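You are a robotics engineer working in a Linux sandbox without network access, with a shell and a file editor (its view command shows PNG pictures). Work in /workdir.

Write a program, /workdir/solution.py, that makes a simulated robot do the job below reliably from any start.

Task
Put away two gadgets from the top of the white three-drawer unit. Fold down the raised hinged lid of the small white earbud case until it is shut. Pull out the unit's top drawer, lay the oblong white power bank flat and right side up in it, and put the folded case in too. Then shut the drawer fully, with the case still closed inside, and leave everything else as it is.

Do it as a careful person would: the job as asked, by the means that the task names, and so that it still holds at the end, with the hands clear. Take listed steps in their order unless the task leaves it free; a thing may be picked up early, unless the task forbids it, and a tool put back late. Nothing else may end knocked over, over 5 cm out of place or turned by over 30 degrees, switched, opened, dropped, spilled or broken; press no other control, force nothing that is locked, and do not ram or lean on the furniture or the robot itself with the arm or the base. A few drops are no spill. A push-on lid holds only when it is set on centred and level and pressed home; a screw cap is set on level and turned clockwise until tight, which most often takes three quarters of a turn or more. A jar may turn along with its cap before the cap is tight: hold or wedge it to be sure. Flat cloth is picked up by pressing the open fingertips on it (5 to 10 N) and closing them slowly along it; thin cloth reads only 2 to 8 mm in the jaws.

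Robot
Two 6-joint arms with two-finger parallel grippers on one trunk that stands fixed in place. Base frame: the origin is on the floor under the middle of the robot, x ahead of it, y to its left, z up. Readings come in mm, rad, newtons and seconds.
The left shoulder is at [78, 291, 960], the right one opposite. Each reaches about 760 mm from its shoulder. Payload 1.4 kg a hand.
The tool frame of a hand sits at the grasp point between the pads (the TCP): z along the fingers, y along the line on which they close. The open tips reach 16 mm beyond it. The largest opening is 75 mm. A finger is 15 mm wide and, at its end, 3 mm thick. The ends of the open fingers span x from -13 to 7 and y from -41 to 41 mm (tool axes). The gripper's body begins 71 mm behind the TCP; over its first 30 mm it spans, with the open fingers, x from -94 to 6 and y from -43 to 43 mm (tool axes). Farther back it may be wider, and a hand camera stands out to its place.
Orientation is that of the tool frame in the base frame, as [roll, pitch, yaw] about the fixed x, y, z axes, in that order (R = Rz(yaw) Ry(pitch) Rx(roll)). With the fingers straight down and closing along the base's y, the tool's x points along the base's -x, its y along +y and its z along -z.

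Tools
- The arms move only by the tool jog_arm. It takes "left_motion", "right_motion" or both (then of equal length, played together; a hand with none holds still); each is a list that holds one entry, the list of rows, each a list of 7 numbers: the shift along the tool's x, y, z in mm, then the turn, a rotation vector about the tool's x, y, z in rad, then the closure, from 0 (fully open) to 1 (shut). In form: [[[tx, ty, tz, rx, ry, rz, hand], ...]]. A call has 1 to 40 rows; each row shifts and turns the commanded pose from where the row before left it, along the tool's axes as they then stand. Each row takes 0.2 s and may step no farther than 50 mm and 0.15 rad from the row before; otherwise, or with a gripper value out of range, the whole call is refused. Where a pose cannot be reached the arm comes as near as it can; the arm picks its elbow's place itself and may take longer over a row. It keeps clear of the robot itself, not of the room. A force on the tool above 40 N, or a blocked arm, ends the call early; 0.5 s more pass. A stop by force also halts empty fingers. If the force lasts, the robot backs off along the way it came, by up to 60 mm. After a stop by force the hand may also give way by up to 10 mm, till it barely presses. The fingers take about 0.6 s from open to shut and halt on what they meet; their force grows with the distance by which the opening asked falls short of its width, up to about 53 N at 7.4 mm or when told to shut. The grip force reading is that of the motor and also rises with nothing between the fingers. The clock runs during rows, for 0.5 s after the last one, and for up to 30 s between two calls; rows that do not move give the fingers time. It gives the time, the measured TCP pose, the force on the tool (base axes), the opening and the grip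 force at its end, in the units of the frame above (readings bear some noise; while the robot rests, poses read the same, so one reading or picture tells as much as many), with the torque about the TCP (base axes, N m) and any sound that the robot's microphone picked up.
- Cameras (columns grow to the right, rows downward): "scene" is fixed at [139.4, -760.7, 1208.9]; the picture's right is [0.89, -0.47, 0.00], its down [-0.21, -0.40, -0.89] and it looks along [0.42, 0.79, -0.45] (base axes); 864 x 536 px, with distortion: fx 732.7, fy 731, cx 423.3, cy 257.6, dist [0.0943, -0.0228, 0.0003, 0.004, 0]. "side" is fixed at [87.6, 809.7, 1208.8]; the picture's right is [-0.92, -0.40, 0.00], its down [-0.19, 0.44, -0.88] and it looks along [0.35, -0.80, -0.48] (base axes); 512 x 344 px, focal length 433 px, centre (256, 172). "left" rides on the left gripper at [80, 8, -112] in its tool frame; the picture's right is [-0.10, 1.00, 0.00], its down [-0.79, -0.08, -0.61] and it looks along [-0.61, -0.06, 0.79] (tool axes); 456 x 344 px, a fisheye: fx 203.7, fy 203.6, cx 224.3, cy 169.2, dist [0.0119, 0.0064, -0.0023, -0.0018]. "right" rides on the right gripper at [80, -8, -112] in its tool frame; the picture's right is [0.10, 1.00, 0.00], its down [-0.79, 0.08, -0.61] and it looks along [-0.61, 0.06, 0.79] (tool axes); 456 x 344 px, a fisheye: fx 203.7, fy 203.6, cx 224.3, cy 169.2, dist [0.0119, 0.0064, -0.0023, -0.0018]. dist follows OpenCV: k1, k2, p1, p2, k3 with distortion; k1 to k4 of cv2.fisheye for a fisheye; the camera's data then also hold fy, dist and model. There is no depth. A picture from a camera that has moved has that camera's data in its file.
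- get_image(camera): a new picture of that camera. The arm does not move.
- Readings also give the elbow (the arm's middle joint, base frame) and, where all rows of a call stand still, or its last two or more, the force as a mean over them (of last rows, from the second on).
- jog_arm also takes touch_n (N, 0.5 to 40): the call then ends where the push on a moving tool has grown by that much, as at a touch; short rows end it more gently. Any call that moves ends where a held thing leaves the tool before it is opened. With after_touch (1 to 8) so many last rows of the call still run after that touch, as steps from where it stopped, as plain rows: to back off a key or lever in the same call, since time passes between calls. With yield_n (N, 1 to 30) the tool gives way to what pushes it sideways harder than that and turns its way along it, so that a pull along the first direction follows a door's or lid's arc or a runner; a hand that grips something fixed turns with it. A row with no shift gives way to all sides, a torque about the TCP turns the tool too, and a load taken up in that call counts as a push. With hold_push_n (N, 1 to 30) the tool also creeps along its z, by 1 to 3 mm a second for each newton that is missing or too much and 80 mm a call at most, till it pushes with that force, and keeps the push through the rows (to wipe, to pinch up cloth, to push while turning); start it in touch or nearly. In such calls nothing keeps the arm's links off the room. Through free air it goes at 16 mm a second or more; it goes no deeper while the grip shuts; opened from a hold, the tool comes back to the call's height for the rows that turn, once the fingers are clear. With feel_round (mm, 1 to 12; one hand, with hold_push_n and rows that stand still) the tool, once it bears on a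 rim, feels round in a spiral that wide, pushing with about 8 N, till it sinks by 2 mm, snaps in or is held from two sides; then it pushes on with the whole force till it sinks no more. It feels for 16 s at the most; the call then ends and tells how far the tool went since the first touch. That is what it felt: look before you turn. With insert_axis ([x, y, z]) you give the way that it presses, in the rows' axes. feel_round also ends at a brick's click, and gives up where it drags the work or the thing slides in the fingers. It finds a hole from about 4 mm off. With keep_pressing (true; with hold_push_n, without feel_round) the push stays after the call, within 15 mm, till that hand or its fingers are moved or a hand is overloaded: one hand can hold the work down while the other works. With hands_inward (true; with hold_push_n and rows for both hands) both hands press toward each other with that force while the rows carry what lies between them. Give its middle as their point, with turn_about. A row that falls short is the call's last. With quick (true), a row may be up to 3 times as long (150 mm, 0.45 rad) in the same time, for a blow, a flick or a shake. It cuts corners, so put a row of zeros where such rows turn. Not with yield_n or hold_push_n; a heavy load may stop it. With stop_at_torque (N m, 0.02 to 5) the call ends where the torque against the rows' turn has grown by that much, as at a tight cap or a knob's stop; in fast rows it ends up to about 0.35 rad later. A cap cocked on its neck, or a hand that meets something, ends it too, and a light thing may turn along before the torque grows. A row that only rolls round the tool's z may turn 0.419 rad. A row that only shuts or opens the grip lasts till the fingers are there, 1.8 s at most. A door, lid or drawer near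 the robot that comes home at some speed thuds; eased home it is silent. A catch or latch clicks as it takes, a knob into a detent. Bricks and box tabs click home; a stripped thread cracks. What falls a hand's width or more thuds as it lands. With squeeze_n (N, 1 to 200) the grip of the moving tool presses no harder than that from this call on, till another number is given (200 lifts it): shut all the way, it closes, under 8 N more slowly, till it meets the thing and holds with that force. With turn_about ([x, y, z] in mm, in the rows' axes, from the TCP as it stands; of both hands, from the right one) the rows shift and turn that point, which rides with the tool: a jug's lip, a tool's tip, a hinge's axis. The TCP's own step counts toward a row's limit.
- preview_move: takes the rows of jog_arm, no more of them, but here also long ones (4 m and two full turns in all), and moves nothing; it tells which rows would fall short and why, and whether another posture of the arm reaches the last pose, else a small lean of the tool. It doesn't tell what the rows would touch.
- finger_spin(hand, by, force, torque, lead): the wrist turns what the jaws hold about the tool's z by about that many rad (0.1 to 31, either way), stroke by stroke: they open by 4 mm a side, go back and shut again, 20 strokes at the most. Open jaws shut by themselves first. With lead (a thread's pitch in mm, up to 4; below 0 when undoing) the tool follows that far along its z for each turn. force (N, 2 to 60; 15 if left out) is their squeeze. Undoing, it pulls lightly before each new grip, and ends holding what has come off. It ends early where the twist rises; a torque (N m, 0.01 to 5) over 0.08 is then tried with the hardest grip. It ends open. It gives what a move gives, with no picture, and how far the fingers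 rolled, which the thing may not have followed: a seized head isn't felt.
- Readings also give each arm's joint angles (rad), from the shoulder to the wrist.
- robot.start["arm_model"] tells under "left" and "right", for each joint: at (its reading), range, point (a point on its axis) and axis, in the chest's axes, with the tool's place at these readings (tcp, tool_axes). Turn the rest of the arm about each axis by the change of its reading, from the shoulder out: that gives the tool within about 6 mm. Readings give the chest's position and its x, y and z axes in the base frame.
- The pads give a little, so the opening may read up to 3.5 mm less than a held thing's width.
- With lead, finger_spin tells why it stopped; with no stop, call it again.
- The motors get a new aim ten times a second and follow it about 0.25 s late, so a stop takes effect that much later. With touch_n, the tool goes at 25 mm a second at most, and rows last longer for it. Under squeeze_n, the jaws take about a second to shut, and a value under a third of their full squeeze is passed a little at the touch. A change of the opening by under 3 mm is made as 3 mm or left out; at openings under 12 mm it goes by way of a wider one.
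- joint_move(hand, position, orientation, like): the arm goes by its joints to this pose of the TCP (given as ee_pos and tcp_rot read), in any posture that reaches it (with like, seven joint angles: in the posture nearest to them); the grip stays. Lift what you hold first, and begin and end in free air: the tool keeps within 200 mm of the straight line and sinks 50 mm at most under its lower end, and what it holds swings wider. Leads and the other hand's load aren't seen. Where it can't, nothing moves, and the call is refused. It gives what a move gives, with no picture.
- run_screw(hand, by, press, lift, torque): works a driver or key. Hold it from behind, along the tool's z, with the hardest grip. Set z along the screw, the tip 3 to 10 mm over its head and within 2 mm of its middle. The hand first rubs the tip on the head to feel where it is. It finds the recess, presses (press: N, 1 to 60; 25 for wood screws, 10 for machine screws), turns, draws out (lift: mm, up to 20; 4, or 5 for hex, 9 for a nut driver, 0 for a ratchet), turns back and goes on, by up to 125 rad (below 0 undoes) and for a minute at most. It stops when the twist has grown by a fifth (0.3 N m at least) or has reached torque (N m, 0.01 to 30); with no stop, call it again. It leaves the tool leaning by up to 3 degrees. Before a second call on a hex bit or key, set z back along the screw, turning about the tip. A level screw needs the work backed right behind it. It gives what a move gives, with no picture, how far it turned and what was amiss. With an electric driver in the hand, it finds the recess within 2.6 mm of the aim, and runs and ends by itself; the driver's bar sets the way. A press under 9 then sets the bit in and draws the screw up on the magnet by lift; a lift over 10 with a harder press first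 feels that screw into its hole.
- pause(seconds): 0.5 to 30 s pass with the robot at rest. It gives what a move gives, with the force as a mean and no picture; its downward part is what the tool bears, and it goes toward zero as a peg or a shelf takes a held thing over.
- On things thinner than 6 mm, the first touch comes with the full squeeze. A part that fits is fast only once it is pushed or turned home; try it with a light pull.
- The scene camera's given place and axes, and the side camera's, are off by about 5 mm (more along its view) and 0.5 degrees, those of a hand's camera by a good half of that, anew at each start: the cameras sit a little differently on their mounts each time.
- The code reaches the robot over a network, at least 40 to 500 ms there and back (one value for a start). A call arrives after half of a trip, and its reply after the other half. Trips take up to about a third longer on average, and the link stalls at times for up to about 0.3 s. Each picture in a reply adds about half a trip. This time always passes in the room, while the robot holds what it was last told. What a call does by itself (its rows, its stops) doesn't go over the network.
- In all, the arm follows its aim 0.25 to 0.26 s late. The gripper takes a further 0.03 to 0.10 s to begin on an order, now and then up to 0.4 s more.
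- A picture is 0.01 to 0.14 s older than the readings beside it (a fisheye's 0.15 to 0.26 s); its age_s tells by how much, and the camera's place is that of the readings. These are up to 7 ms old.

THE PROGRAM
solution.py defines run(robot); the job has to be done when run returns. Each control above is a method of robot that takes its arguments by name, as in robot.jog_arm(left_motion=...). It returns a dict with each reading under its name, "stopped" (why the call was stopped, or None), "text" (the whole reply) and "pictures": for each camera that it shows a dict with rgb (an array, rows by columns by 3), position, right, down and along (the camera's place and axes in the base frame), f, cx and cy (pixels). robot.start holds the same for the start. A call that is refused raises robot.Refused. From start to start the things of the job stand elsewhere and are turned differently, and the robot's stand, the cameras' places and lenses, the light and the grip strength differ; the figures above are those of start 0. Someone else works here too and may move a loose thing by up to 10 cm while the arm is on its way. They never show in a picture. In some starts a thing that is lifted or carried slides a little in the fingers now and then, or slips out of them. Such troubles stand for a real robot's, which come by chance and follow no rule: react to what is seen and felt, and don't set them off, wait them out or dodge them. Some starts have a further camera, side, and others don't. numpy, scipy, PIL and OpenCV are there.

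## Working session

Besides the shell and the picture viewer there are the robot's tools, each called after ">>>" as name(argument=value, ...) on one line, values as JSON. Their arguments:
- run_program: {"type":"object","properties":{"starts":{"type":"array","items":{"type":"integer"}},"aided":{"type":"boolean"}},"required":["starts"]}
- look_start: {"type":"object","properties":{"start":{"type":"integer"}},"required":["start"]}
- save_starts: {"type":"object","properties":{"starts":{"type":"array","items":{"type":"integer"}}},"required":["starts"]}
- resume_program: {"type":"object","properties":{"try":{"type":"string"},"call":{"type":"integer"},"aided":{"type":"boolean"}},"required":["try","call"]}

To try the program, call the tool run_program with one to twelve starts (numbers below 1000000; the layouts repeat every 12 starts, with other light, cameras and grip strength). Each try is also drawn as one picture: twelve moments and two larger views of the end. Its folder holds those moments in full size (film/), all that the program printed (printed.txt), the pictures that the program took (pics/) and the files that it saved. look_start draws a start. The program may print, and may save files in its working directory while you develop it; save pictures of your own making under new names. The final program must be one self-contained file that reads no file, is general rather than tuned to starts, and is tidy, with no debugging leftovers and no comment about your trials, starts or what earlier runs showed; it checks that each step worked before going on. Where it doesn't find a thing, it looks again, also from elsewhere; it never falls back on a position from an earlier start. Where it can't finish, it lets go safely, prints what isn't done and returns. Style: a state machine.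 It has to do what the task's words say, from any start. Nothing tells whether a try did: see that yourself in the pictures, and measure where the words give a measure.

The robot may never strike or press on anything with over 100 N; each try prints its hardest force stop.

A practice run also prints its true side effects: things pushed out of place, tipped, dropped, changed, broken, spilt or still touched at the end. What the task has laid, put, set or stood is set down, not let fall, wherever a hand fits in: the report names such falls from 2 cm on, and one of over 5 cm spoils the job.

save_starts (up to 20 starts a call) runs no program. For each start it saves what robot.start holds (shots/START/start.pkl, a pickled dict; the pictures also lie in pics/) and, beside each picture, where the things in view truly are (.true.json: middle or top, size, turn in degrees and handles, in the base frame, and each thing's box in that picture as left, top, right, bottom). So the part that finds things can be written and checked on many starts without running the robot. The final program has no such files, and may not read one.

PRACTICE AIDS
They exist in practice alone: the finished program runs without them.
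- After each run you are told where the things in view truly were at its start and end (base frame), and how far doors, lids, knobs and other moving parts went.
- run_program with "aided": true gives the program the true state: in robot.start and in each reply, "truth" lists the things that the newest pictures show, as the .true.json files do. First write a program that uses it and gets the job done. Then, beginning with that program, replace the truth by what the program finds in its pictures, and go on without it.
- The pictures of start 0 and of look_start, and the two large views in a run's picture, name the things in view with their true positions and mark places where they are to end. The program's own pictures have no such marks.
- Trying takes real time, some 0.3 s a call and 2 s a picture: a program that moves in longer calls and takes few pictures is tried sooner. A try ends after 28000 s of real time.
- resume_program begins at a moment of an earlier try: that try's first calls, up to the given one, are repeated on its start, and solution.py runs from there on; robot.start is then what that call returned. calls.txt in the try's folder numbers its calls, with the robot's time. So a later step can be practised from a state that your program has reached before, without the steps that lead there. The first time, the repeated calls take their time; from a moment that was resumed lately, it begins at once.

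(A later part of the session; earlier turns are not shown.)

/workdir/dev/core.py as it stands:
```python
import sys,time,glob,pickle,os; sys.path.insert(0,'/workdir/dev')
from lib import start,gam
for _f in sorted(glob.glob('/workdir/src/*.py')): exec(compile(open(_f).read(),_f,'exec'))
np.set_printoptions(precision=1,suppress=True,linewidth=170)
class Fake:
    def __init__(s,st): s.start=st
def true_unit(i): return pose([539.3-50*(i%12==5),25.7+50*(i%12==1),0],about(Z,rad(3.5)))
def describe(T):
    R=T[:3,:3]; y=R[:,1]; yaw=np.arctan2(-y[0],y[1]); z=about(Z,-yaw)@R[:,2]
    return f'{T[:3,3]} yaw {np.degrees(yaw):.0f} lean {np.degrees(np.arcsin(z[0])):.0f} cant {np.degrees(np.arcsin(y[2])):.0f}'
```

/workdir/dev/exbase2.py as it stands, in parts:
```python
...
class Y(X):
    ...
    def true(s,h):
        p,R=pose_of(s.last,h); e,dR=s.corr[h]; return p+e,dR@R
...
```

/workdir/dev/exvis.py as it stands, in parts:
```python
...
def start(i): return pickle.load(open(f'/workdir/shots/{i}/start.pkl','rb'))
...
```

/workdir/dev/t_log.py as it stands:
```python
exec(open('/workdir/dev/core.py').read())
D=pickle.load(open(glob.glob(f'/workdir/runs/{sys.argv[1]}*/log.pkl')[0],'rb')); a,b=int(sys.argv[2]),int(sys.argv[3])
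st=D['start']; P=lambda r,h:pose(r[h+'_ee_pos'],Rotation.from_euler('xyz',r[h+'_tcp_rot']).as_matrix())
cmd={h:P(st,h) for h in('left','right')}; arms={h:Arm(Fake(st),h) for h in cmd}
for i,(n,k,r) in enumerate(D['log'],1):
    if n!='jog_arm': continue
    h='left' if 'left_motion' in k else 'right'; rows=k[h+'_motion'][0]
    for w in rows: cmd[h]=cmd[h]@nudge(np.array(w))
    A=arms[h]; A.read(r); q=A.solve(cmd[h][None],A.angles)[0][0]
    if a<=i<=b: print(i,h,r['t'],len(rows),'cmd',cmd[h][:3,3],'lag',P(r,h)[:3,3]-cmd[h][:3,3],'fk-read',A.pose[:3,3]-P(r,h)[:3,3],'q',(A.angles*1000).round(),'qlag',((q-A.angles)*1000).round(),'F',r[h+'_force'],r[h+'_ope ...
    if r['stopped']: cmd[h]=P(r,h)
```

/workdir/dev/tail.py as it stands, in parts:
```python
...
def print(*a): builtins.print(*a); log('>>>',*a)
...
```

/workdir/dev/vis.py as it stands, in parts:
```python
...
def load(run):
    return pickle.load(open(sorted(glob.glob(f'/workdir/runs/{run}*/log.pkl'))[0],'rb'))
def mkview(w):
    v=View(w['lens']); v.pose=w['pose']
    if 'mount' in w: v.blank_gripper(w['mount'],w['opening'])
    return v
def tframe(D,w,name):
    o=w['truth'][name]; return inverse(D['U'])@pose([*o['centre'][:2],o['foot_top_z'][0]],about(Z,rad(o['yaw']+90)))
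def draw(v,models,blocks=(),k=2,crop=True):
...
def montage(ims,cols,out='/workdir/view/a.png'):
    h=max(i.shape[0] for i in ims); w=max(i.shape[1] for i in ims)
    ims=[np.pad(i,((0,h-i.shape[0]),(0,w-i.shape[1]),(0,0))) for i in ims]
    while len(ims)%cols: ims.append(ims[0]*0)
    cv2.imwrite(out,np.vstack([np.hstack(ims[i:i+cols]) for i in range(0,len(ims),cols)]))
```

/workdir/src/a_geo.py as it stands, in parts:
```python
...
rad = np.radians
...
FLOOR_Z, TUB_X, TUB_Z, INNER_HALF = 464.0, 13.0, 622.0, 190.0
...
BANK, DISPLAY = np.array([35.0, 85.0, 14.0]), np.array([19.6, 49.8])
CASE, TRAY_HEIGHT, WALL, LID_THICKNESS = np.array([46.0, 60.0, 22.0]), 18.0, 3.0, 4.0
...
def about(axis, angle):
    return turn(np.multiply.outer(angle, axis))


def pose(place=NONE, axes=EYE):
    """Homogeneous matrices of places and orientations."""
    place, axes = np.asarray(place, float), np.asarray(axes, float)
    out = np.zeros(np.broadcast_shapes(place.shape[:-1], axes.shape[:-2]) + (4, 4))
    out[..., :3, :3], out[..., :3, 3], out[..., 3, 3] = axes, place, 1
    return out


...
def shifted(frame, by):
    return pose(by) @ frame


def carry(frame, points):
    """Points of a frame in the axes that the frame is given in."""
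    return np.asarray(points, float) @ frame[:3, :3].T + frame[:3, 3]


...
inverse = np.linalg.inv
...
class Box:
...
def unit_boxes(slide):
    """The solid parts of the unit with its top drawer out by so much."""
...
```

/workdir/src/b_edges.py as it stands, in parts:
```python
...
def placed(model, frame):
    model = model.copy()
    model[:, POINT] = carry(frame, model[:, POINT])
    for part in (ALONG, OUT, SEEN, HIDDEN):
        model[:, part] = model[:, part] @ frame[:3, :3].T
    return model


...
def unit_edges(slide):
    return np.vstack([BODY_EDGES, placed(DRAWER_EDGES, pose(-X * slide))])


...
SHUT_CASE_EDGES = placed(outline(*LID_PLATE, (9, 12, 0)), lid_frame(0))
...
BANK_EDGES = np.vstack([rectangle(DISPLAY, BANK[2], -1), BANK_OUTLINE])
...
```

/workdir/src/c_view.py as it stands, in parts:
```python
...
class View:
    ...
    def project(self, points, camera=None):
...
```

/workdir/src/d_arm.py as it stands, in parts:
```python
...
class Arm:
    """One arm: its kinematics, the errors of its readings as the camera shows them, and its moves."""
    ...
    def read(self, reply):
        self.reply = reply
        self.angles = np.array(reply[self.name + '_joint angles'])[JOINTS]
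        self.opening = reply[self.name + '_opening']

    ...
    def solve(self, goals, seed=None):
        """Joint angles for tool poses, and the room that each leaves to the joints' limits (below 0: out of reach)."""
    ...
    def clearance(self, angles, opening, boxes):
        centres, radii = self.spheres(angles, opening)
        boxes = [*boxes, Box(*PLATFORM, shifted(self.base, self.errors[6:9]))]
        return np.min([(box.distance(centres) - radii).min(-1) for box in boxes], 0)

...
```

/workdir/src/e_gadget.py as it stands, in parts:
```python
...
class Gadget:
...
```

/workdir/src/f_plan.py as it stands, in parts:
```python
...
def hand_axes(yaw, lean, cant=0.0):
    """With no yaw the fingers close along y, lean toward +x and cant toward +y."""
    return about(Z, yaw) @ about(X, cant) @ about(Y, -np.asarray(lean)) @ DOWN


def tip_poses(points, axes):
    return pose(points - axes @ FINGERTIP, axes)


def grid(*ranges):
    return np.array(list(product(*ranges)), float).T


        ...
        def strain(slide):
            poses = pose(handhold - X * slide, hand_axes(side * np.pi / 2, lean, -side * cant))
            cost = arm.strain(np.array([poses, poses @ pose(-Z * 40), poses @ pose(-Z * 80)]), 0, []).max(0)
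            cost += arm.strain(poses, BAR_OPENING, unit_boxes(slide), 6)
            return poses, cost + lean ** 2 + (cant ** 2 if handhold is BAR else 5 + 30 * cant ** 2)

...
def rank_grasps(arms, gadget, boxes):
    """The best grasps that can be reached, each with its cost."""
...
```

```bash
cd /workdir; cat runs/009_start15/log.txt | cut -c1-200 | head -90
```

```text
FIND_UNIT #0 t=0
   !! 1 3.5 thud None
SURVEY #1 t=3.5
 look#4 right share 0.88 n 218 d [ 2.4 -2.9  0.5] [-1.9  0.2  3.9] slide 12.2 true 12.0
   seen bank 32/5 [ 64.4  50.6 699.8] -4 0 true [ 64.1  50.3 700. ] -4 0 
   seen case 52/9 [ 47.3 -69.1 699.3] -4 95 true [ 46.8 -68.9 700. ] -4 0 100.0
FOLD_LID #6 t=7.5
  plan right [ 81.9 -71.6 769.1] yaw -4 lean 45 cant 0
 look#9 right share 0.76 n 49 d [-0.2  1.9 -0.4] [-0.3  0.1 -0.3] slide 12.2 true 12.0
   seen case 18/0 [ 47.  -69.2 699.7] -5 103 true [ 46.8 -68.9 700. ] -4 0 100.0
 look#13 right share 0.74 n 47 d [-0.6 -0.6 -0.9] [ 0.1  0.1 -0.1] slide 12.2 true 12.0
   seen case 14/0 [ 46.2 -68.5 700.1] -5 105 true [ 46.8 -68.9 700. ] -4 0 100.0
>>> FOLD_LID: the right hand does not get to its place
RECOVER #19 t=45.0
SURVEY #22 t=49.4
 look#25 right share 0.86 n 206 d [ 0.9 -0.4  0.4] [ 0.1 -0.3  0.5] slide 12.4 true 12.0
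   seen bank 28/0 [ 64.5  50.7 699.6] -3 0 true [ 64.1  50.3 700. ] -4 0 
   seen case 51/11 [ 47.4 -69.  699.2] -4 95 true [ 46.8 -68.9 700. ] -4 0 100.0
FOLD_LID #27 t=53.6
  plan right [ 81.5 -71.6 769.3] yaw -4 lean 50 cant -0
 look#30 right share 0.73 n 49 d [-0.5  0.4 -2.1] [ 0.   0.5 -0.5] slide 12.4 true 12.0
   seen case 21/0 [ 47.2 -68.9 699.6] -5 99 true [ 46.8 -68.9 700. ] -4 0 100.0
 look#34 right share 0.69 n 69 d [-0.8 -0.7  1.6] [ 0.  -0.1  0. ] slide 12.4 true 12.0
   seen case 22/0 [ 45.  -69.5 700.3] -4 104 true [ 46.8 -68.9 700. ] -4 0 100.0
  entered #39 t=82.6 miss [-0.8 -1.7 -2.8] F [-4.5, -2.3, 2.0] op 18.5 q3 1.01
   !! 40 87.4 thud None
SURVEY #42 t=91.2
 look#46 right share 0.87 n 212 d [ 1.  -1.  -0.3] [ 0.1 -0.2  0.4] slide 12.4 true 12.0
   seen bank 28/0 [ 64.5  50.6 699.6] -3 0 true [ 64.1  50.3 700. ] -4 0 
   seen case 46/0 [ 46.7 -67.1 699.9] -4 0 true [ 44.8 -67.8 700. ] -4 0 -0.0
OPEN_DRAWER #48 t=97.3
  plan left [-48.   10.  584.6] yaw -90 lean 0 cant 20 -> [-255.6   10.   584.6] yaw -90 lean -5 cant 15 220
 look#52 left share 0.88 n 235 d [ 3.2 -1.8  2.4] [-0.1 -1.8  0.1] slide 12.3 true 12.0
 look#56 left share 0.77 n 141 d [0.7 3.8 0.2] [ 0.4 -0.3 -0. ] slide 12.0 true 12.0
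 look#60 left share 0.78 n 134 d [-2.  -1.2 -1.7] [ 0.1 -0.1  0.2] slide 12.2 true 12.0
  entered #61 t=135.2 miss [-0.4  0.5  0.4] F [-3.9, 4.2, 3.4] op 24.2 q3 0.99
  gripped #62 t=137.5 [-42.   14.5 569.6] F [-3.3, 2.3, 3.0] op 9.5 q3 0.97
  pressed False #66 t=148.5 [-248.6   12.9  570.4] F [4.8, -2.4, -3.4] op 9.5 q3 1.64
 look#72 left share 0.89 n 72 d [1.1 3.5 0. ] [-0.2  0.5 -0.1] slide 213.3 true 211.3
SURVEY #72 t=156.8
 look#76 left share 0.96 n 78 d [-1.5 -1.5  1.3] [ 0.1 -0.2  0.2] slide 211.1 true 211.3
   UNSEEN bank 6/0 [ 63.9  51.3 699.9] -2 0 true [ 64.1  50.3 700. ] -4 0 
   UNSEEN bank 6/1 [ 63.1  51.4 700.2] -2 0 true [ 64.1  50.3 700. ] -4 0 
 look#81 left share 0.82 n 73 d [-2.2  0.4  0.1] [ 0.2 -0.1  0.1] slide 211.1 true 211.3
   seen bank 25/0 [ 64.3  51.  699.3] -3 0 true [ 64.1  50.3 700. ] -4 0 
   seen case 55/2 [ 45.9 -68.  700.3] -4 0 true [ 44.8 -67.8 700. ] -4 0 -0.0
PICK #83 t=173.1
  plan left [ 62.5  58.  717.1] yaw -75 lean 40 cant -0 -> [-107.4  -23.   481.8] yaw -75 lean 40 cant 0
 look#87 left share 0.80 n 76 d [ 0.3 -2.1  0.4] [-0.2  0.  -0.4] slide 211.1 true 211.3
   seen bank 23/0 [ 63.8  49.2 699.7] -3 0 true [ 64.1  50.3 700. ] -4 0 
 look#91 left share 0.79 n 66 d [ 0.5  0.1 -0.1] [-0.2  0.  -0.1] slide 211.2 true 211.3
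   UNSEEN bank 0/0 [ 91.9  67.7 699.7] -21 0 true [119.2  67.9 700. ] -12 0 
>>> PICK: the power bank is not where it was
RECOVER #91 t=192.9
SURVEY #95 t=199.3
 look#98 left share 0.95 n 93 d [ 0.1 -0.5 -0.3] [ 0.  -0.1 -0. ] slide 210.5 true 211.3
   UNSEEN bank 0/0 [ 88.6  56.1 700.8] -9 0 true [119.2  67.9 700. ] -12 0 
   UNSEEN bank 11/2 [119.2  68.3 699.9] -12 0 true [119.2  67.9 700. ] -12 0 
 look#103 left share 0.85 n 71 d [-1.9  0.4 -0.6] [0.1 0.1 0.3] slide 210.5 true 211.3
   UNSEEN bank 0/0 [ 88.9  56.4 700.2] -19 0 true [119.2  67.9 700. ] -12 0 
   seen bank 20/1 [119.1  68.1 699.7] -12 0 true [119.2  67.9 700. ] -12 0 
   seen case 53/2 [ 45.4 -68.4 700.6] -3 0 true [ 44.8 -67.8 700. ] -4 0 -0.0
PICK #105 t=211.3
>>> PICK: no arm can take the power bank to the drawer
RECOVER #105 t=211.3
SURVEY #108 t=224.2
 look#111 left share 0.96 n 93 d [ 1.3 -0.5 -0.3] [-0.2 -0.1 -0.2] slide 210.2 true 211.3
   UNSEEN bank 9/0 [119.1  68.2 699.9] -12 0 true [119.2  67.9 700. ] -12 0 
   UNSEEN bank 10/1 [119.2  68.3 699.9] -12 0 true [119.2  67.9 700. ] -12 0 
 look#116 left share 0.84 n 72 d [-2.4 -0.  -0.3] [0.3 0.2 0.3] slide 210.2 true 211.3
   seen bank 20/0 [119.   68.5 699.9] -12 0 true [119.2  67.9 700. ] -12 0 
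   seen case 52/1 [ 45.7 -68.  700.3] -4 0 true [ 44.8 -67.8 700. ] -4 0 -0.0
PICK #118 t=235.0
>>> PICK: no arm can take the power bank to the drawer
RECOVER #118 t=235.0
SURVEY #121 t=245.6
 look#124 left share 0.94 n 96 d [ 1.8 -0.8 -0.7] [-0.2 -0.1 -0.4] slide 210.3 true 211.3
   UNSEEN bank 9/0 [119.3  68.8 699.8] -12 0 true [119.2  67.9 700. ] -12 0 
   UNSEEN bank 10/2 [118.3  66.7 700.4] -12 0 true [119.2  67.9 700. ] -12 0 
 look#129 left share 0.81 n 72 d [-0.7  1.  -0.9] [0.  0.1 0.1] slide 210.3 true 211.3
   seen bank 18/0 [118.3  67.1 700.2] -12 0 true [119.2  67.9 700. ] -12 0 
   seen case 50/0 [ 45.2 -68.7 700.7] -4 0 true [ 44.8 -67.8 700. ] -4 0 -0.0
PICK #131 t=256.7
>>> PICK: no arm can take the power bank to the drawer
RECOVER #131 t=256.7
SURVEY #134 t=267.4
 look#137 left share 0.94 n 96 d [ 2.1 -0.3  0.9] [-0.3 -0.2 -0.3] slide 210.9 true 211.3
   UNSEEN bank 7/0 [119.   68.4 700. ] -12 0 true [119.2  67.9 700. ] -12 0 
   UNSEEN bank 8/2 [119.3  68.5 699.9] -12 0 true [119.2  67.9 700. ] -12 0 
 look#142 left share 0.86 n 71 d [-1.8  0.1 -1.3] [0.2 0.2 0.3] slide 210.9 true 211.3
```

```bash
cd /workdir; cat > dev/t_reach.py <<'E'
exec(open('/workdir/dev/core.py').read())
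r=Fake(start(0)); arms=[Arm(r,n) for n in('left','right')]; U=true_unit(0)
for a in arms: a.base=inverse(U)
a=arms[0]; print(a.limits.round(2).tolist()); print(a.points, a.axes, a.tool)
boxes=unit_boxes(210)
xs=np.arange(64,180,15); ys=np.arange(150,-60,-25)
def feas(frame,skews,leans,alongs,cants=(0,)):
    best=np.inf
    for arm,q in product(arms,(1,3)):
        skew,lean,along,cant=grid(rad(skews),rad(leans),alongs,rad(cants))
        pts=np.outer(along,about(Z,q*np.pi/2)@X)+3*Z
        P=frame@tip_poses(pts,hand_axes(q*np.pi/2+skew,lean,cant))
        c=arm.strain(np.array([P,shifted(P,Z*45)]),63,boxes).max(0)
        best=min(best,c.min())
    return best
for name,args in dict(now=([-24,0,24],range(0,56,11),[-13,0,13]),end=([-24,0,24],range(0,66,11),[-25,0,25]),s36=([-36,0,36],range(0,66,11),[-13,0,13]),s45=([-45,0,45],range(0,66,11),[-13,0,13])).items():
    print(name, xs)
    for y in ys: print(f'{y:5d}',' '.join(f'{feas(pose((x,y,700),about(Z,rad(-8))),*args):5.1f}' for x in xs))
print('hook: max radius by lean')
for lean in range(20,76,5):
    R=np.arange(500,800,5.); P=tip_poses(carry(a.base,np.c_[78+R,291+0*R,703+0*R]),a.base[:3,:3]@hand_axes(0,rad(lean))*np.ones((len(R),1,1)))
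    q,room=a.solve(P); ok=room>0.04
    print(lean,R[ok].max(),a.clearance(q[ok][-1],30,[Box((-500,-900,0),(900,900,700))]))
E
python3 dev/t_reach.py
```

```text
[[-2.58, 3.02], [-1.54, 2.06], [0.03, 3.05], [-1.54, 1.54], [0.03, 3.11], [-2.06, 2.06]]
[[  60.1  300.1  919. ]
 [  78.   291.1  959.9]
 [ 110.7  274.8 1221.4]
 [ 336.4  162.2 1224.3]
 [ 370.8  145.1 1149.8]
 [ 335.2  163.1 1115. ]] [[ 0.   0.  -1. ]
 [ 0.4  0.9  0. ]
 [ 0.4  0.9  0. ]
 [ 0.4  0.9  0. ]
 [ 0.9 -0.4 -0. ]
 [ 0.  -0.   1. ]] [[ -1.    0.   -0.  290.1]
 [  0.    1.    0.  164.9]
 [  0.    0.   -1.  984.4]
 [  0.    0.    0.    1. ]]
now [ 64  79  94 109 124 139 154 169]
  150   0.0   0.0   0.0   0.0   1.5   inf   inf   inf
  125   0.0   0.0   0.0   0.0   1.5   inf   inf   inf
  100   0.0   0.0   0.0   0.0   2.6   inf   inf   inf
   75   0.0   0.0   0.5   inf   inf   inf   inf   inf
   50   0.1   0.1   1.5   inf   inf   inf   inf   inf
   25   0.1   0.2   inf   inf   inf   inf   inf   inf
    0   0.0   1.1   inf   inf   inf   inf   inf   inf
  -25   0.0   0.4   inf   inf   inf   inf   inf   inf
  -50   0.0   0.1   1.7   inf   inf   inf   inf   inf
end [ 64  79  94 109 124 139 154 169]
  150   0.0   0.0   0.0   0.0   1.1   inf   inf   inf
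  125   0.0   0.0   0.0   0.0   1.6   inf   inf   inf
  100   0.0   0.0   0.0   0.1   2.6   inf   inf   inf
   75   0.0   0.0   0.5   0.6   inf   inf   inf   inf
   50   0.1   0.1   1.3   inf   inf   inf   inf   inf
   25   0.1   0.2   2.9   inf   inf   inf   inf   inf
    0   0.0   0.6   inf   inf   inf   inf   inf   inf
  -25   0.0   0.1   2.2   inf   inf   inf   inf   inf
  -50   0.0   0.1   0.8   inf   inf   inf   inf   inf
s36 [ 64  79  94 109 124 139 154 169]
  150   0.0   0.0   0.0   0.0   0.0   0.0   0.6   inf
  125   0.0   0.0   0.0   0.0   0.0   0.0   1.1   inf
  100   0.0   0.0   0.0   0.0   0.3   0.3   2.0   inf
   75   0.0   0.0   0.1   0.1   1.7   inf   inf   inf
   50   0.0   0.1   0.1   0.3   inf   inf   inf   inf
   25   0.0   0.1   0.1   1.1   inf   inf   inf   inf
    0   0.0   0.0   0.3   inf   inf   inf   inf   inf
  -25   0.0   0.0   0.3   inf   inf   inf   inf   inf
  -50   0.0   0.0   0.1   1.4   inf   inf   inf   inf
s45 [ 64  79  94 109 124 139 154 169]
  150   0.0   0.0   0.0   0.0   0.0   0.0   0.0   0.1
  125   0.0   0.0   0.0   0.0   0.0   0.0   0.0   0.4
  100   0.0   0.0   0.0   0.0   0.0   0.7   inf   inf
   75   0.0   0.0   0.1   0.1   0.1   1.8   inf   inf
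   50   0.0   0.0   0.1   0.1   0.3   inf   inf   inf
   25   0.0   0.0   0.1   0.1   1.4   inf   inf   inf
    0   0.0   0.0   0.1   0.5   inf   inf   inf   inf
  -25   0.0   0.0   0.0   1.4   inf   inf   inf   inf
  -50   0.0   0.0   0.0   0.2   inf   inf   inf   inf
hook: max radius by lean
20 545.0 38.61994997470936
25 570.0 37.64838955728703
30 590.0 36.33709921697505
35 610.0 34.695980002013926
40 630.0 31.420639151182286
45 650.0 18.062401480107724
50 665.0 4.428568755975675
55 680.0 -9.375973210739744
60 695.0 -23.246178522639525
65 705.0 -37.07643817804649
70 715.0 -50.76146411658499
75 720.0 -64.19719174111299
```

```bash
cd /workdir; python3 - <<'E'
import json,glob
for f in sorted(glob.glob('shots/0/pics/*scene*.true.json')+glob.glob('shots/0/*scene*.true.json')):
    d=json.load(open(f))
    for o in (d if isinstance(d,list) else d.get('things',d)): print({k:v for k,v in o.items() if k!='box'})
E
ls shots/0 shots/0/pics
```

```text
{'name': 'earbud case lid', 'centre': [619.0, -40.0, 741.0], 'handles': [[624.0, -40.0, 763.0]], 'moves': 'turns', 'axis': [0.0, 1.0, 0.0], 'pivot': [613.0, -40.0, 718.0], 'now': 100.0, 'shut_open': [0.0, 100.0]}
{'name': 'white unit top drawer', 'centre': [625.0, 31.0, 531.0], 'handles': [[491.0, 33.0, 585.0]], 'moves': 'slides', 'axis': [-1.0, -0.06, 0.0], 'now': 12.0, 'shut_open': [0.0, 240.0]}
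{'name': 'white power bank', 'centre': [600.0, 80.0, 707.0], 'size': [85.0, 35.0, 14.0], 'yaw': -90.0, 'tilt': 0, 'foot_top_z': [700.0, 714.0]}
{'name': 'white unit top drawer', 'top': [688.0, 35.0, 464.0], 'size': [380.0, 280.0], 'yaw': -86.0}
{'name': 'earbud case', 'centre': [590.0, -40.0, 709.0], 'size': [60.0, 46.0, 18.0], 'yaw': -90.0, 'tilt': 0, 'foot_top_z': [700.0, 718.0]}
{'name': 'microphone arm lower link', 'centre': [671.0, -210.0, 990.0], 'handles': [[663.0, -211.0, 969.0]], 'moves': 'turns', 'axis': [-0.08, 1.0, 0.0], 'pivot': [665.0, -209.0, 785.0], 'now': -0.0, 'shut_open': [-10.0, 25.0]}
shots/0:
pics
start.pkl

shots/0/pics:
000_left.json
000_left.png
000_left.true.json
000_right.json
000_right.png
000_right.true.json
000_scene.json
000_scene.png
000_scene.true.json
000_side.json
000_side.png
000_side.true.json
```

View /workdir/runs/009_start15/film.png

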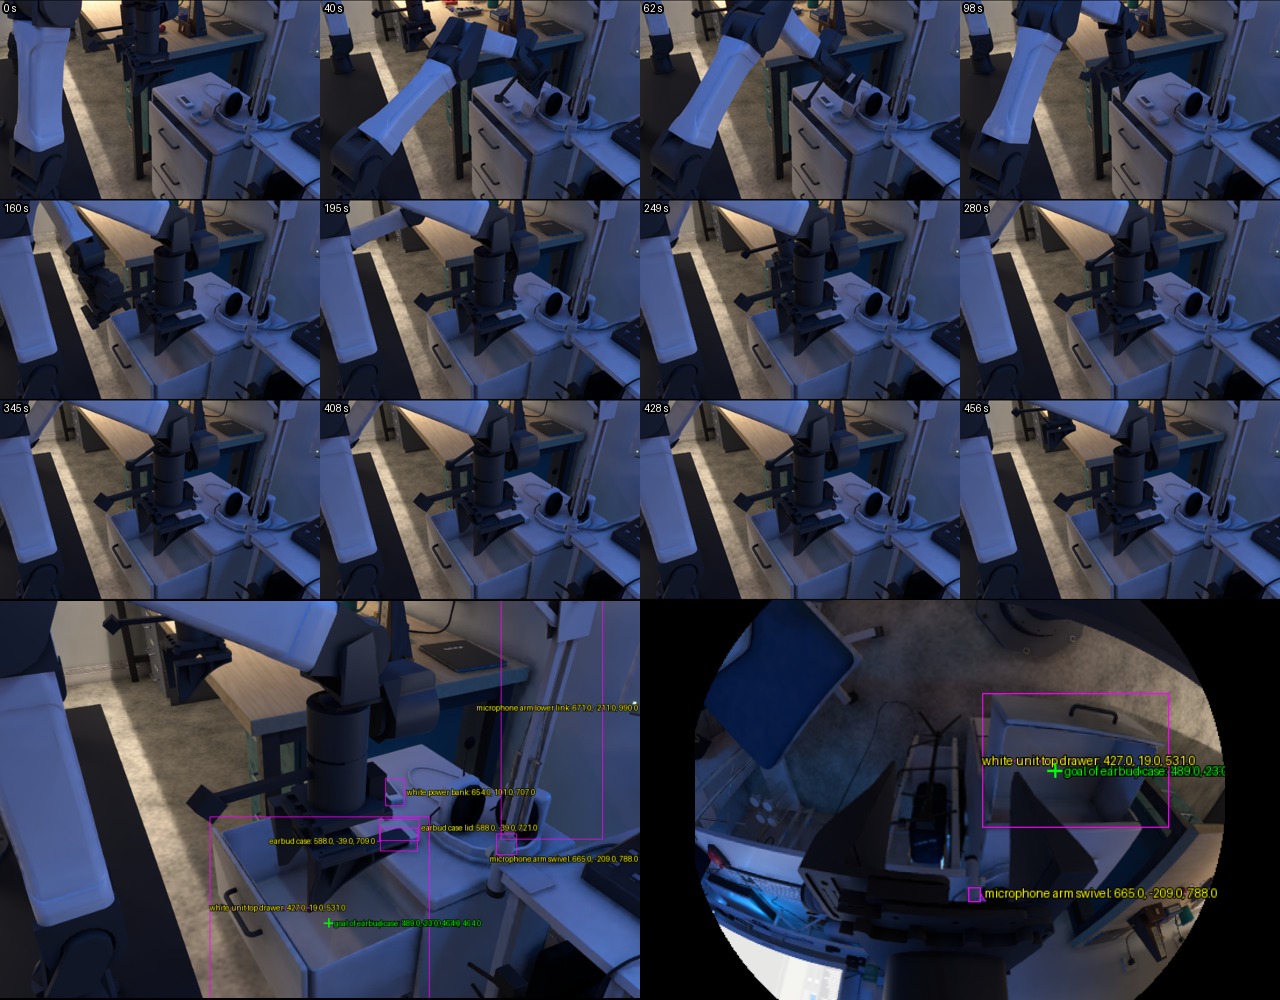

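```bash
cd /workdir; cat > dev/t_lay.py <<'E'
exec(open('/workdir/dev/core.py').read())
for i,slide in ((0,201),(0,215),(5,225),(1,205)):
    r=Fake(start(i)); arms=[Arm(r,n) for n in('left','right')]; U=true_unit(i); U0=true_unit(0)
    for a in arms: a.base=inverse(U)
    bank=Gadget("bank",BANK,(0,),inverse(U0)@pose([600,80,700])); case=Gadget("case",CASE,(0,),inverse(U0)@pose([590,-40,700]),0)
    print('layout',i,slide)
    for g in (bank,case):
      G=rank_grasps(arms,g,unit_boxes(slide)); seen=set()
      for c,k in G:
        if k.arm.name in seen: continue
        seen.add(k.arm.name)
        print(' ',g.name,round(c,1),k.arm.name,describe(k.approach))
        out=[]
        for y in range(-120,121,40):
            x,yaw=grid(np.arange(-slide+50,-45,12),rad(np.arange(0,360,15)))
            F=pose(np.c_[x,0*x+y,0*x+FLOOR_Z],about(Z,yaw))
            P=np.array([shifted(F,Z*h)@k.hold for h in np.linspace(0,280,12)])
            q,room=k.arm.solve(P.reshape(-1,4,4)); cl=k.arm.clearance(q,k.opening,unit_boxes(slide)).reshape(12,-1).min(0); room=room.reshape(12,-1).min(0)
            s=np.minimum(cl,room*200); j=s.argmax()
            out.append(f'y{y}: x{x[j]:.0f} {np.degrees(yaw[j]):.0f}° c{cl[j]:.0f} r{room[j]:.2f}')
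        print('    ',' | '.join(out))
E
python3 dev/t_lay.py
```

```text
layout 0 201
  bank 3.0 left [-1.8  8.3 17.1] yaw -78 lean 45 cant 0
     y-120: x-79 15° c18 r0.11 | y-80: x-103 0° c18 r0.26 | y-40: x-115 0° c18 r0.34 | y0: x-79 15° c17 r0.36 | y40: x-55 45° c8 r0.37 | y80: x-55 135° c-3 r0.23 | y120: x-67 150° c16 r0.16
  case 0.5 right [-5.9  0.  18.4] yaw -0 lean 35 cant 0
     y-120: x-103 285° c17 r0.04 | y-80: x-115 105° c-5 r0.36 | y-40: x-67 45° c2 r0.37 | y0: x-91 75° c18 r0.34 | y40: x-91 75° c21 r0.26 | y80: x-103 75° c17 r0.10 | y120: x-127 75° c-7 r-0.03
  case 0.7 left [-8.5  0.  17.1] yaw -0 lean 45 cant 0
     y-120: x-79 285° c18 r0.11 | y-80: x-103 270° c18 r0.26 | y-40: x-79 285° c18 r0.32 | y0: x-79 285° c17 r0.36 | y40: x-55 315° c5 r0.37 | y80: x-55 45° c-3 r0.23 | y120: x-67 60° c11 r0.16
layout 0 215
  bank 3.0 left [-1.8  8.3 17.1] yaw -78 lean 45 cant 0
     y-120: x-81 15° c18 r0.13 | y-80: x-105 0° c18 r0.26 | y-40: x-105 0° c18 r0.33 | y0: x-81 30° c18 r0.37 | y40: x-57 45° c11 r0.37 | y80: x-57 135° c9 r0.24 | y120: x-69 150° c18 r0.18
  case 0.5 right [-5.9  0.  18.4] yaw -0 lean 35 cant 0
     y-120: x-117 285° c17 r0.11 | y-80: x-69 315° c3 r0.16 | y-40: x-69 45° c4 r0.38 | y0: x-105 75° c26 r0.37 | y40: x-105 75° c29 r0.31 | y80: x-105 75° c29 r0.12 | y120: x-129 75° c5 r-0.00
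  case 0.7 left [-8.5  0.  17.1] yaw -0 lean 45 cant 0
     y-120: x-81 285° c18 r0.13 | y-80: x-105 270° c18 r0.26 | y-40: x-105 270° c18 r0.33 | y0: x-81 300° c18 r0.37 | y40: x-69 315° c8 r0.38 | y80: x-57 45° c7 r0.24 | y120: x-81 60° c16 r0.25
layout 5 225
  bank 1.8 left [ 0.   4.5 18.9] yaw -90 lean 30 cant 0
     y-120: x-115 0° c22 r0.27 | y-80: x-103 15° c36 r0.38 | y-40: x-115 15° c36 r0.45 | y0: x-115 15° c31 r0.49 | y40: x-91 150° c23 r0.18 | y80: x-91 150° c23 r0.26 | y120: x-91 165° c12 r0.06
  case 0.3 right [-3.1  0.  19.2] yaw -0 lean 25 cant 0
     y-120: x-139 90° c2 r0.54 | y-80: x-103 285° c20 r0.07 | y-40: x-103 300° c14 r0.27 | y0: x-115 75° c32 r0.45 | y40: x-115 75° c32 r0.39 | y80: x-115 90° c32 r0.18 | y120: x-139 75° c1 r0.11
  case 0.5 left [-5.9  0.  18.4] yaw -0 lean 35 cant 0
     y-120: x-115 270° c32 r0.31 | y-80: x-115 270° c35 r0.39 | y-40: x-103 285° c35 r0.44 | y0: x-115 285° c26 r0.47 | y40: x-91 60° c20 r0.12 | y80: x-91 60° c20 r0.20 | y120: x-79 60° c11 r0.31
layout 1 205
  bank 2.7 left [-1.5  7.1 17.8] yaw -78 lean 40 cant 0
     y-120: x-95 15° c31 r0.30 | y-80: x-95 15° c31 r0.36 | y-40: x-95 15° c29 r0.40 | y0: x-95 15° c21 r0.43 | y40: x-59 45° c6 r0.42 | y80: x-71 150° c14 r0.30 | y120: x-95 165° c22 r0.13
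  case 0.6 left [-5.9  0.  18.4] yaw -0 lean 35 cant 0
     y-120: x-107 270° c22 r0.27 | y-80: x-95 285° c27 r0.36 | y-40: x-95 285° c24 r0.41 | y0: x-95 285° c21 r0.44 | y40: x-83 60° c8 r0.24 | y80: x-95 75° c19 r0.09 | y120: x-107 75° c17 r0.17
  case 0.6 right [-7.2  0.  17.8] yaw -0 lean 40 cant 0
     y-120: x-107 30° c-10 r0.42 | y-80: x-47 30° c-3 r0.33 | y-40: x-59 45° c2 r0.29 | y0: x-95 75° c21 r0.26 | y40: x-83 60° c19 r0.09 | y80: x-131 75° c-9 r0.06 | y120: x-155 60° c-26 r-0.02
```

```bash
cd /workdir; python3 dev/t_log.py 009_start15 7 20 | cut -c1-250; python3 dev/t_log.py 009_start15 31 41 | cut -c1-250; grep -h entered runs/009_*/log.txt runs/008_*/log.txt | awk '{print}' | cut -c1-110 | head -70
```

```text
7 right 22.6 9 cmd [592.7 -58.  821. ] lag [-0.9  4.1  7.6] fk-read [-0.4 -0.7 -1. ] q [ 518.  899. 1292.  232. 1962.  339.] qlag [ -4.  14.   2. -12.   9.   0.] F [0.6, 0.7, 2.2] 75.0  []
10 right 26.6 2 cmd [592.7 -58.  821. ] lag [-0.2  4.3  7.7] fk-read [-0.2 -0.4 -0.5] q [ 518.  899. 1292.  227. 1962.  339.] qlag [-4. 14.  2. -7.  9.  0.] F [-1.5, -0.8, 1.8] 18.5  []
11 right 28.7 6 cmd [620.  -52.1 798.7] lag [-1.1  2.5  4.5] fk-read [0.2 0.2 0.4] q [ 504. 1066. 1068.  297. 1963.  325.] qlag [ -3.  20. -27.  22.   5.  -2.] F [-6.5, -2.8, 0.7] 18.5  []
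14 right 34.1 10 cmd [640.5 -39.3 767. ] lag [-0.8  1.2  7. ] fk-read [ 0.  -0.1  0.3] q [ 503. 1253.  812.  372. 1960.  326.] qlag [ -4.  14.  -1. -11.  -8.   5.] F [-5.8, -2.8, 1.5] 18.5  []
15 right 36.1 6 cmd [641.5 -38.4 806.1] lag [ -3.5  -0.4 -12.3] fk-read [-0.6 -0.3 -0.8] q [ 503. 1220.  796.  433. 1958.  326.] qlag [ -3. -15. -15.  12.  -5.   3.] F [9.2, 5.5, -3.5] 18.5  []
16 right 38.4 7 cmd [642.6 -38.4 769.9] lag [ 1.6  3.6 12. ] fk-read [-0.5  0.3 -0.3] q [ 503. 1264.  763.  401. 1953.  330.] qlag [ -5.  14.  15. -18.  -1.   1.] F [-0.9, 0.2, 1.7] 18.5  []
17 right 40.4 6 cmd [645.3 -34.8 813.5] lag [ -3.   -0.6 -13.6] fk-read [ 0.4 -0.3  0.7] q [ 501. 1230.  752.  450. 1948.  328.] qlag [ -1. -10. -27.  27.  -2.   5.] F [1.9, 1.5, -3.2] 18.5  []
18 right 42.7 7 cmd [641.8 -43.1 767.3] lag [-0.3  3.2  7.8] fk-read [-0.2 -0.5 -0.5] q [ 499. 1248.  824.  358. 1960.  323.] qlag [ -3.  19. -12.   0.   3.  -1.] F [-0.6, -0.8, 1.4] 18.5  []
19 right 45.0 6 cmd [643.6 -42.9 807. ] lag [ -3.6   0.6 -12.3] fk-read [ 0.2 -0.7  0.2] q [ 497. 1218.  796.  429. 1963.  321.] qlag [ -1. -18.  -3.   1.   3.  -2.] F [11.9, 8.6, -2.3] 18.5  []
20 right 46.2 2 cmd [640.  -42.9 794. ] lag [-1.1  1.1 -1. ] fk-read [ 0.2 -0.4  0.5] q [ 499. 1218.  801.  426. 1963.  321.] qlag [-2.  3. -9.  7. -0. -0.] F [-1.8, -0.3, 0.4] 18.5  []
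31 right 66.2 2 cmd [588.1 -61.5 813.7] lag [-0.5  3.9  5.8] fk-read [-0.4 -0.1 -0.5] q [ 532.  869. 1433.   54. 2011.  314.] qlag [-6. 11. -3. -0.  1.  1.] F [-1.5, -0.1, 1.6] 18.5  []
32 right 68.3 6 cmd [617.2 -49.2 801. ] lag [-0.4  2.6  5.7] fk-read [-0.3  0.3 -0.2] q [ 522. 1009. 1220.  119. 2004.  311.] qlag [-7. 13. -9.  6. -9. -5.] F [-5.9, -3.0, 0.9] 18.5  []
35 right 73.7 10 cmd [642.7 -38.3 773.8] lag [-0.1  1.8  8.4] fk-read [ 0.6 -0.5  0.5] q [ 511. 1168. 1014.  145. 1991.  305.] qlag [ -2.  21. -13.   4.  -2.  -3.] F [-3.2, -2.4, 2.6] 18.5  []
36 right 75.7 6 cmd [646.2 -37.9 815.8] lag [ -3.2  -0.3 -12.8] fk-read [-0.5  0.6 -0.1] q [ 510. 1129. 1004.  199. 1988.  304.] qlag [ -4. -18.  -9.  10.  -5.  -3.] F [0.6, 0.9, -2.7] 18.5  []
37 right 78.2 8 cmd [634.6 -37.  765.2] lag [1.7 0.2 8.8] fk-read [-0.1 -0.1  0.3] q [ 518. 1166. 1045.  133. 1998.  309.] qlag [ 3. 19. -5. -5.  6.  1.] F [-0.9, -1.5, 1.3] 18.5  []
38 right 80.3 6 cmd [637.5 -34.1 807.9] lag [ -2.6  -2.8 -14.6] fk-read [ 0.4 -0.6  0.4] q [ 518. 1127. 1038.  185. 1998.  309.] qlag [  4. -20.  -9.  11.   6.   3.] F [1.5, -0.2, -2.8] 18.5  []
39 right 82.6 7 cmd [639.6 -40.8 767.4] lag [-0.1  2.1  7.6] fk-read [-0.  -0.3  0. ] q [ 511. 1180. 1007.  166. 1991.  307.] qlag [ -3.  12.   8. -20.  -3.  -6.] F [-4.5, -2.3, 2.0] 18.5  []
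40 right 87.4 20 cmd [571.1 -36.6 730.9] lag [4.6 0.8 9.8] fk-read [ 0.2 -0.3 -0.4] q [ 581. 1047. 1457. -152. 2046.  353.] qlag [ 5. 16. -1.  7.  4.  7.] F [0.1, 0.2, 2.5] 18.5  []
41 right 89.5 6 cmd [573.8 -35.7 779.9] lag [-0.7 -1.2 -7.1] fk-read [0.5 0.4 0.5] q [ 583.  960. 1473.  -77. 2047.  351.] qlag [  2. -13.  -2.  13.   5.   4.] F [3.8, 1.9, -3.9] 18.5  []
  entered #17 t=34.7 miss [2.2 1.7 2. ] F [-2.6, -1.6, 1.2] op 17.8 q3 0.86
  entered #35 t=73.7 miss [-0.6  0.4 -0.4] F [-5.7, -4.1, 3.6] op 24.1 q3 0.95
  entered #65 t=126.0 miss [-0.1 -0.9  1. ] F [-6.8, 2.3, 2.5] op 63.0 q3 0.88
  entered #98 t=179.8 miss [ 1.7 -1.2  1.7] F [-5.6, 5.8, 1.6] op 74.6 q3 0.85
  entered #131 t=242.4 miss [0.2 1.8 0.6] F [-1.8, -0.4, 3.4] op 23.9 q3 1.64
  entered #14 t=29.4 miss [-0.5 -1.5 -1.1] F [-2.1, 0.2, 1.4] op 17.8 q3 0.93
  entered #36 t=75.7 miss [-2.3 -0.8  1. ] F [-4.9, 3.5, 4.0] op 24.3 q3 1.09
  entered #61 t=118.2 miss [-1.8  0.3  0. ] F [-9.0, 3.1, 3.3] op 63.5 q3 0.89
  entered #80 t=149.9 miss [-1.  -0.   0.7] F [-7.9, 3.3, 3.5] op 61.9 q3 0.80
  entered #112 t=206.2 miss [1.  0.2 1. ] F [-4.0, -2.2, 1.9] op 75.1 q3 1.10
  entered #145 t=267.2 miss [-0.7 -0.3  0.2] F [-1.4, 2.5, 3.3] op 23.2 q3 1.63
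  entered #14 t=32.2 miss [ 0.2 -0.4  1.2] F [0.7, 1.2, 2.1] op 18.1 q3 0.81
  entered #36 t=81.3 miss [-1.3 -0.4 -0. ] F [-4.2, 3.4, 4.1] op 23.8 q3 0.87
  entered #61 t=129.6 miss [ 0.4 -0.7  0.9] F [-5.6, 0.8, 2.2] op 63.1 q3 0.82
  entered #95 t=196.3 miss [-1.2 -0.5 -0.4] F [-6.8, -3.3, 3.6] op 74.5 q3 1.17
  entered #132 t=266.6 miss [1.7 0.3 0. ] F [-1.5, 2.8, 2.9] op 22.9 q3 1.58
  entered #20 t=43.4 miss [-2.9 -0.4 -0.6] F [-4.0, 3.0, 1.8] op 18.0 q3 0.93
  entered #38 t=81.9 miss [ 1.9 -1.7  1.1] F [-4.6, 3.2, 3.7] op 23.5 q3 1.06
  entered #21 t=48.1 miss [0.6 3.  2. ] F [-1.5, -1.1, 1.7] op 17.3 q3 0.94
  entered #48 t=108.5 miss [-0.6 -0.7 -0.3] F [-4.9, 3.6, 2.5] op 23.8 q3 0.93
  entered #74 t=155.7 miss [0.3 0.9 0.9] F [5.9, -2.5, 0.2] op 63.2 q3 0.78
  entered #107 t=213.7 miss [-0.7  1.2  1.7] F [-4.7, -2.4, 2.8] op 75.1 q3 1.12
  entered #140 t=273.1 miss [ 1.2 -1.4 -0.8] F [-2.2, 1.7, 4.2] op 23.5 q3 1.71
  entered #39 t=82.6 miss [-0.8 -1.7 -2.8] F [-4.5, -2.3, 2.0] op 18.5 q3 1.01
  entered #61 t=135.2 miss [-0.4  0.5  0.4] F [-3.9, 4.2, 3.4] op 24.2 q3 0.99
  entered #18 t=37.0 miss [-1.7 -0.8 -2.1] F [-0.7, 0.8, 1.6] op 17.7 q3 0.98
  entered #40 t=81.8 miss [-0.3 -1.8  1.2] F [-4.8, 3.2, 3.7] op 23.9 q3 1.03
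  entered #64 t=123.6 miss [ 0.7 -0.7  2.2] F [-3.3, 0.7, 1.8] op 62.9 q3 0.90
  entered #96 t=176.1 miss [0.3 0.4 1.9] F [-3.4, 3.3, 2.4] op 74.7 q3 0.89
  entered #128 t=229.9 miss [-0.7  0.9 -0. ] F [-1.9, 2.5, 3.1] op 25.7 q3 1.63
  entered #14 t=29.1 miss [-0.8 -2.3 -1.1] F [0.1, -0.2, 2.0] op 17.9 q3 0.83
  entered #36 t=75.0 miss [-1.5 -0.2  0.2] F [-1.9, 1.3, 1.0] op 23.8 q3 1.02
  entered #61 t=117.6 miss [-1.6  0.2  1.4] F [-7.5, 3.0, 3.9] op 63.6 q3 0.89
  entered #93 t=172.0 miss [0.6 0.1 2.1] F [-3.5, -1.1, 2.3] op 75.0 q3 1.17
  entered #126 t=231.4 miss [ 0.3 -1.1  1.1] F [-1.1, 0.2, 1.9] op 23.5 q3 1.71
  entered #14 t=33.3 miss [-1.9 -1.8 -1.9] F [-3.5, -2.0, 1.8] op 18.2 q3 1.02
  entered #36 t=84.1 miss [-0.2 -1.4  0.5] F [-3.6, 4.4, 3.4] op 24.1 q3 1.04
  entered #62 t=140.7 miss [-0.6  0.1  1. ] F [-1.9, 3.5, 2.4] op 24.1 q3 1.63
  entered #102 t=220.8 miss [-0.6 -1.   0.9] F [-0.7, 1.6, 2.1] op 63.0 q3 0.87
  entered #134 t=284.0 miss [ 0.2 -0.2 -0.2] F [-3.8, 3.3, 1.9] op 74.9 q3 0.97
  entered #166 t=352.3 miss [-1.5  1.1  0.1] F [-1.5, 4.0, 4.3] op 23.8 q3 1.82
  entered #187 t=396.7 miss [-0.  -0.5  0.4] F [-1.6, 2.3, 3.1] op 24.1 q3 1.63
  entered #14 t=31.4 miss [-2.1 -1.4 -2.9] F [-5.0, -2.6, 2.9] op 18.2 q3 0.92
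  entered #41 t=98.9 miss [-0.2  1.6 -0.3] F [-4.2, 3.4, 3.3] op 23.7 q3 0.90
  entered #66 t=145.6 miss [1.8 0.1 3.6] F [-2.6, -0.6, 1.6] op 62.7 q3 0.81
  entered #99 t=205.4 miss [-0.2  1.3  1.7] F [-4.1, -2.4, 1.9] op 74.9 q3 1.23
  entered #132 t=267.1 miss [-1.1  1.3  0.7] F [-1.6, 1.9, 2.6] op 24.0 q3 1.50
  entered #15 t=31.3 miss [-1.2 -2.  -1.8] F [-6.6, -1.3, 1.6] op 18.5 q3 0.84
  entered #37 t=79.0 miss [-0.5 -0.6  1.4] F [-4.9, 3.6, 4.0] op 24.5 q3 1.00
  entered #63 t=125.8 miss [ 1.9 -0.1  1.9] F [-6.3, 1.6, 1.8] op 63.0 q3 0.83
  entered #96 t=184.7 miss [-0.3  0.9  0.2] F [-2.8, -1.6, 2.1] op 75.0 q3 1.18
  entered #129 t=246.5 miss [ 1.2 -1.   0. ] F [-3.4, 4.0, 3.8] op 24.7 q3 1.50
  entered #14 t=32.9 miss [-2.3 -0.6 -2.7] F [-6.3, -3.3, 2.3] op 18.1 q3 0.95
  entered #36 t=84.0 miss [-0.4  1.1 -0.3] F [-4.0, 2.8, 3.4] op 24.4 q3 0.87
  entered #62 t=134.3 miss [-0.1  1.   0.2] F [-2.6, 1.4, 2.7] op 64.3 q3 0.85
  entered #94 t=195.1 miss [0.9 1.2 3. ] F [-5.2, -4.0, 2.2] op 74.8 q3 1.12
  entered #127 t=260.3 miss [-0.6 -1.  -0.7] F [-2.2, 1.9, 4.0] op 23.6 q3 1.47
```

```bash
cd /workdir; cat > dev/t_show.py <<'E'
exec(open('/workdir/dev/vis.py').read())
D=load(sys.argv[1]); calls=[int(a) for a in sys.argv[2:]]; ims=[]
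for w in D['views']:
    if w['call'] in calls and 'mount' in w:
        v=mkview(w); M=[unit_edges(w['slide'])]
        for n,E in (('white power bank',BANK_EDGES),('earbud case',SHUT_CASE_EDGES)):
            if n in w['truth']: M.append(placed(E,tframe(D,w,n)))
        ims.append(draw(v,M,unit_boxes(w['slide']),k=1.5))
montage(ims,2)
E
python3 dev/t_show.py 009_start11 51 70 101 75
```

```text
(no output)
```

View /workdir/view/a.png

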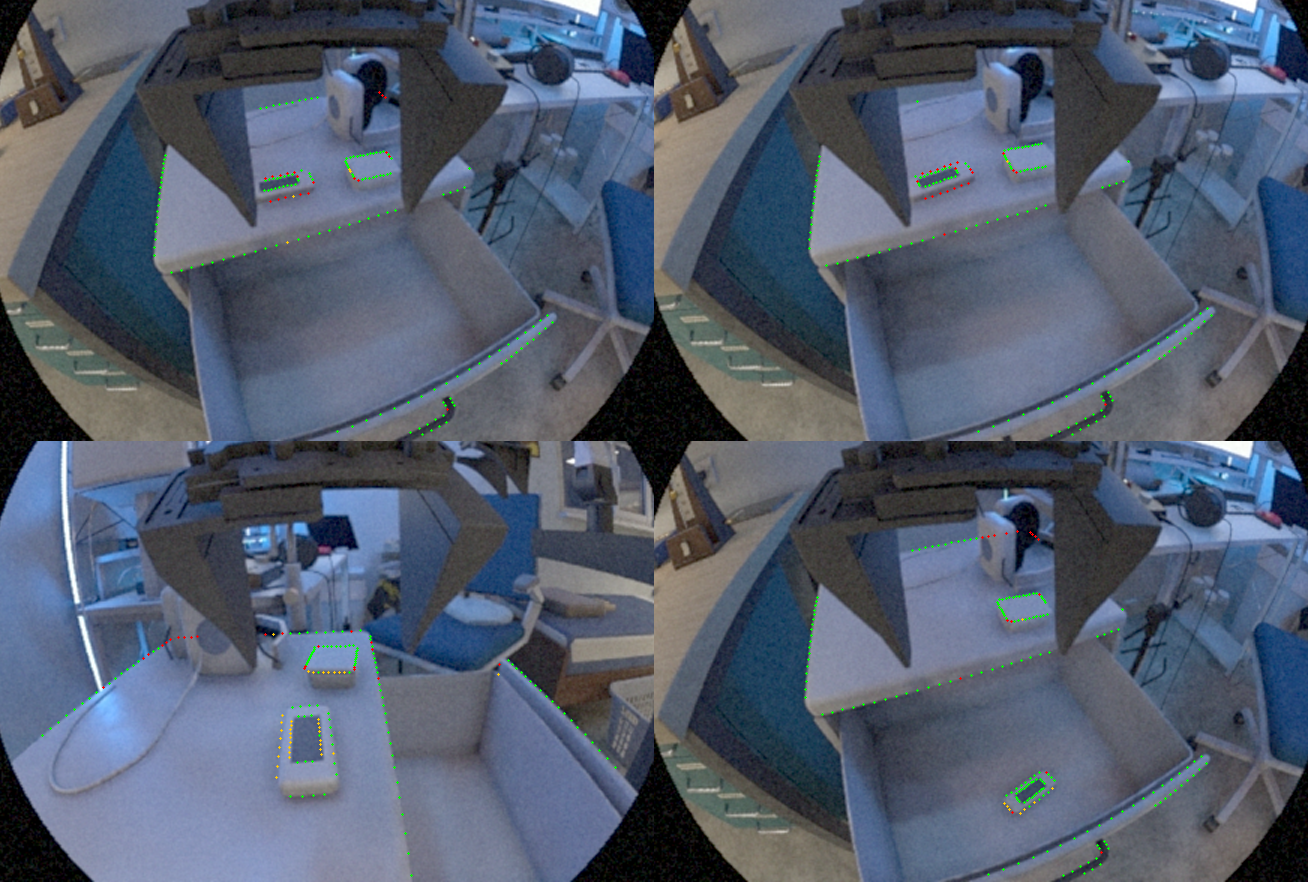

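```bash
cd /workdir; head -22 runs/009_start11/log.txt | cut -c1-150; cat > dev/t_show2.py <<'E'
exec(open('/workdir/dev/vis.py').read())
D=load(sys.argv[1]); calls=[int(a) for a in sys.argv[2:]]; ims=[]
for w in D['views']:
    if w['call'] in calls and 'mount' not in w:
        v=mkview(w); M=[unit_edges(w['slide'])]
        for n,E in (('white power bank',BANK_EDGES),('earbud case',SHUT_CASE_EDGES)):
            if n in w['truth']: M.append(placed(E,tframe(D,w,n)))
        im=draw(v,M,unit_boxes(w['slide']),k=2); c=(v.project(np.array([[50,0,620.]]))[0]*2).astype(int)
        ims.append(im[max(c[1]-300,0):c[1]+300,max(c[0]-330,0):c[0]+330])
montage(ims,2)
E
python3 dev/t_show2.py 009_start11 6 72
```

```text
FIND_UNIT #0 t=0
   !! 1 3.0 thud None
SURVEY #1 t=3.0
 look#4 right share 0.85 n 211 d [  5.5 -16.9  -1.9] [ 1.7  2.2 -0.6] slide 10.5 true 12.0
   seen bank 14/0 [ 63.5  61.4 699.5] -3 0 true [ 64.1  50.3 700. ] -4 0 
   seen case 30/6 [ 47.2 -68.5 699.1] -5 97 true [ 46.8 -68.9 700. ] -4 0 100.0
FOLD_LID #6 t=6.6
  plan right [ 83.6 -71.5 768.6] yaw -5 lean 45 cant -0
 look#9 right share 0.77 n 52 d [-4.5  2.  -1.3] [-0.4  0.3 -0.3] slide 10.5 true 12.0
   seen case 11/0 [ 46.8 -71.2 699.4] -5 105 true [ 46.8 -68.9 700. ] -4 0 100.0
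 look#13 right share 0.66 n 69 d [0.6 1.  1.4] [-0.   0.  -0.1] slide 10.5 true 12.0
   seen case 11/0 [ 47.  -70.3 699.6] -4 109 true [ 46.8 -68.9 700. ] -4 0 100.0
  entered #14 t=29.4 miss [-0.5 -1.5 -1.1] F [-2.1, 0.2, 1.4] op 17.8 q3 0.93
   !! 15 34.0 thud None
SURVEY #17 t=37.3
 look#21 right share 0.86 n 223 d [ 1.9 -1.5 -1. ] [ 0.4 -0.2  0.5] slide 10.7 true 12.0
   seen bank 20/0 [ 63.4  68.9 700.6] -3 0 true [ 64.1  50.3 700. ] -4 0 
   seen case 34/2 [ 44.6 -68.7 700.8] -5 0 true [ 45.8 -68.8 700. ] -4 0 -0.0
OPEN_DRAWER #23 t=42.5
  plan left [-46.3  10.  584.6] yaw -90 lean 0 cant 20 -> [-255.6   10.   584.6] yaw -90 lean -10 cant 15 220
 look#27 left share 0.93 n 206 d [ 2.3  2.  -1.7] [ 0.5  3.3 -4.2] slide 11.6 true 12.0
 look#31 left share 0.76 n 142 d [3.  0.2 0.5] [ 0.5 -0.5  0. ] slide 11.6 true 12.0
```

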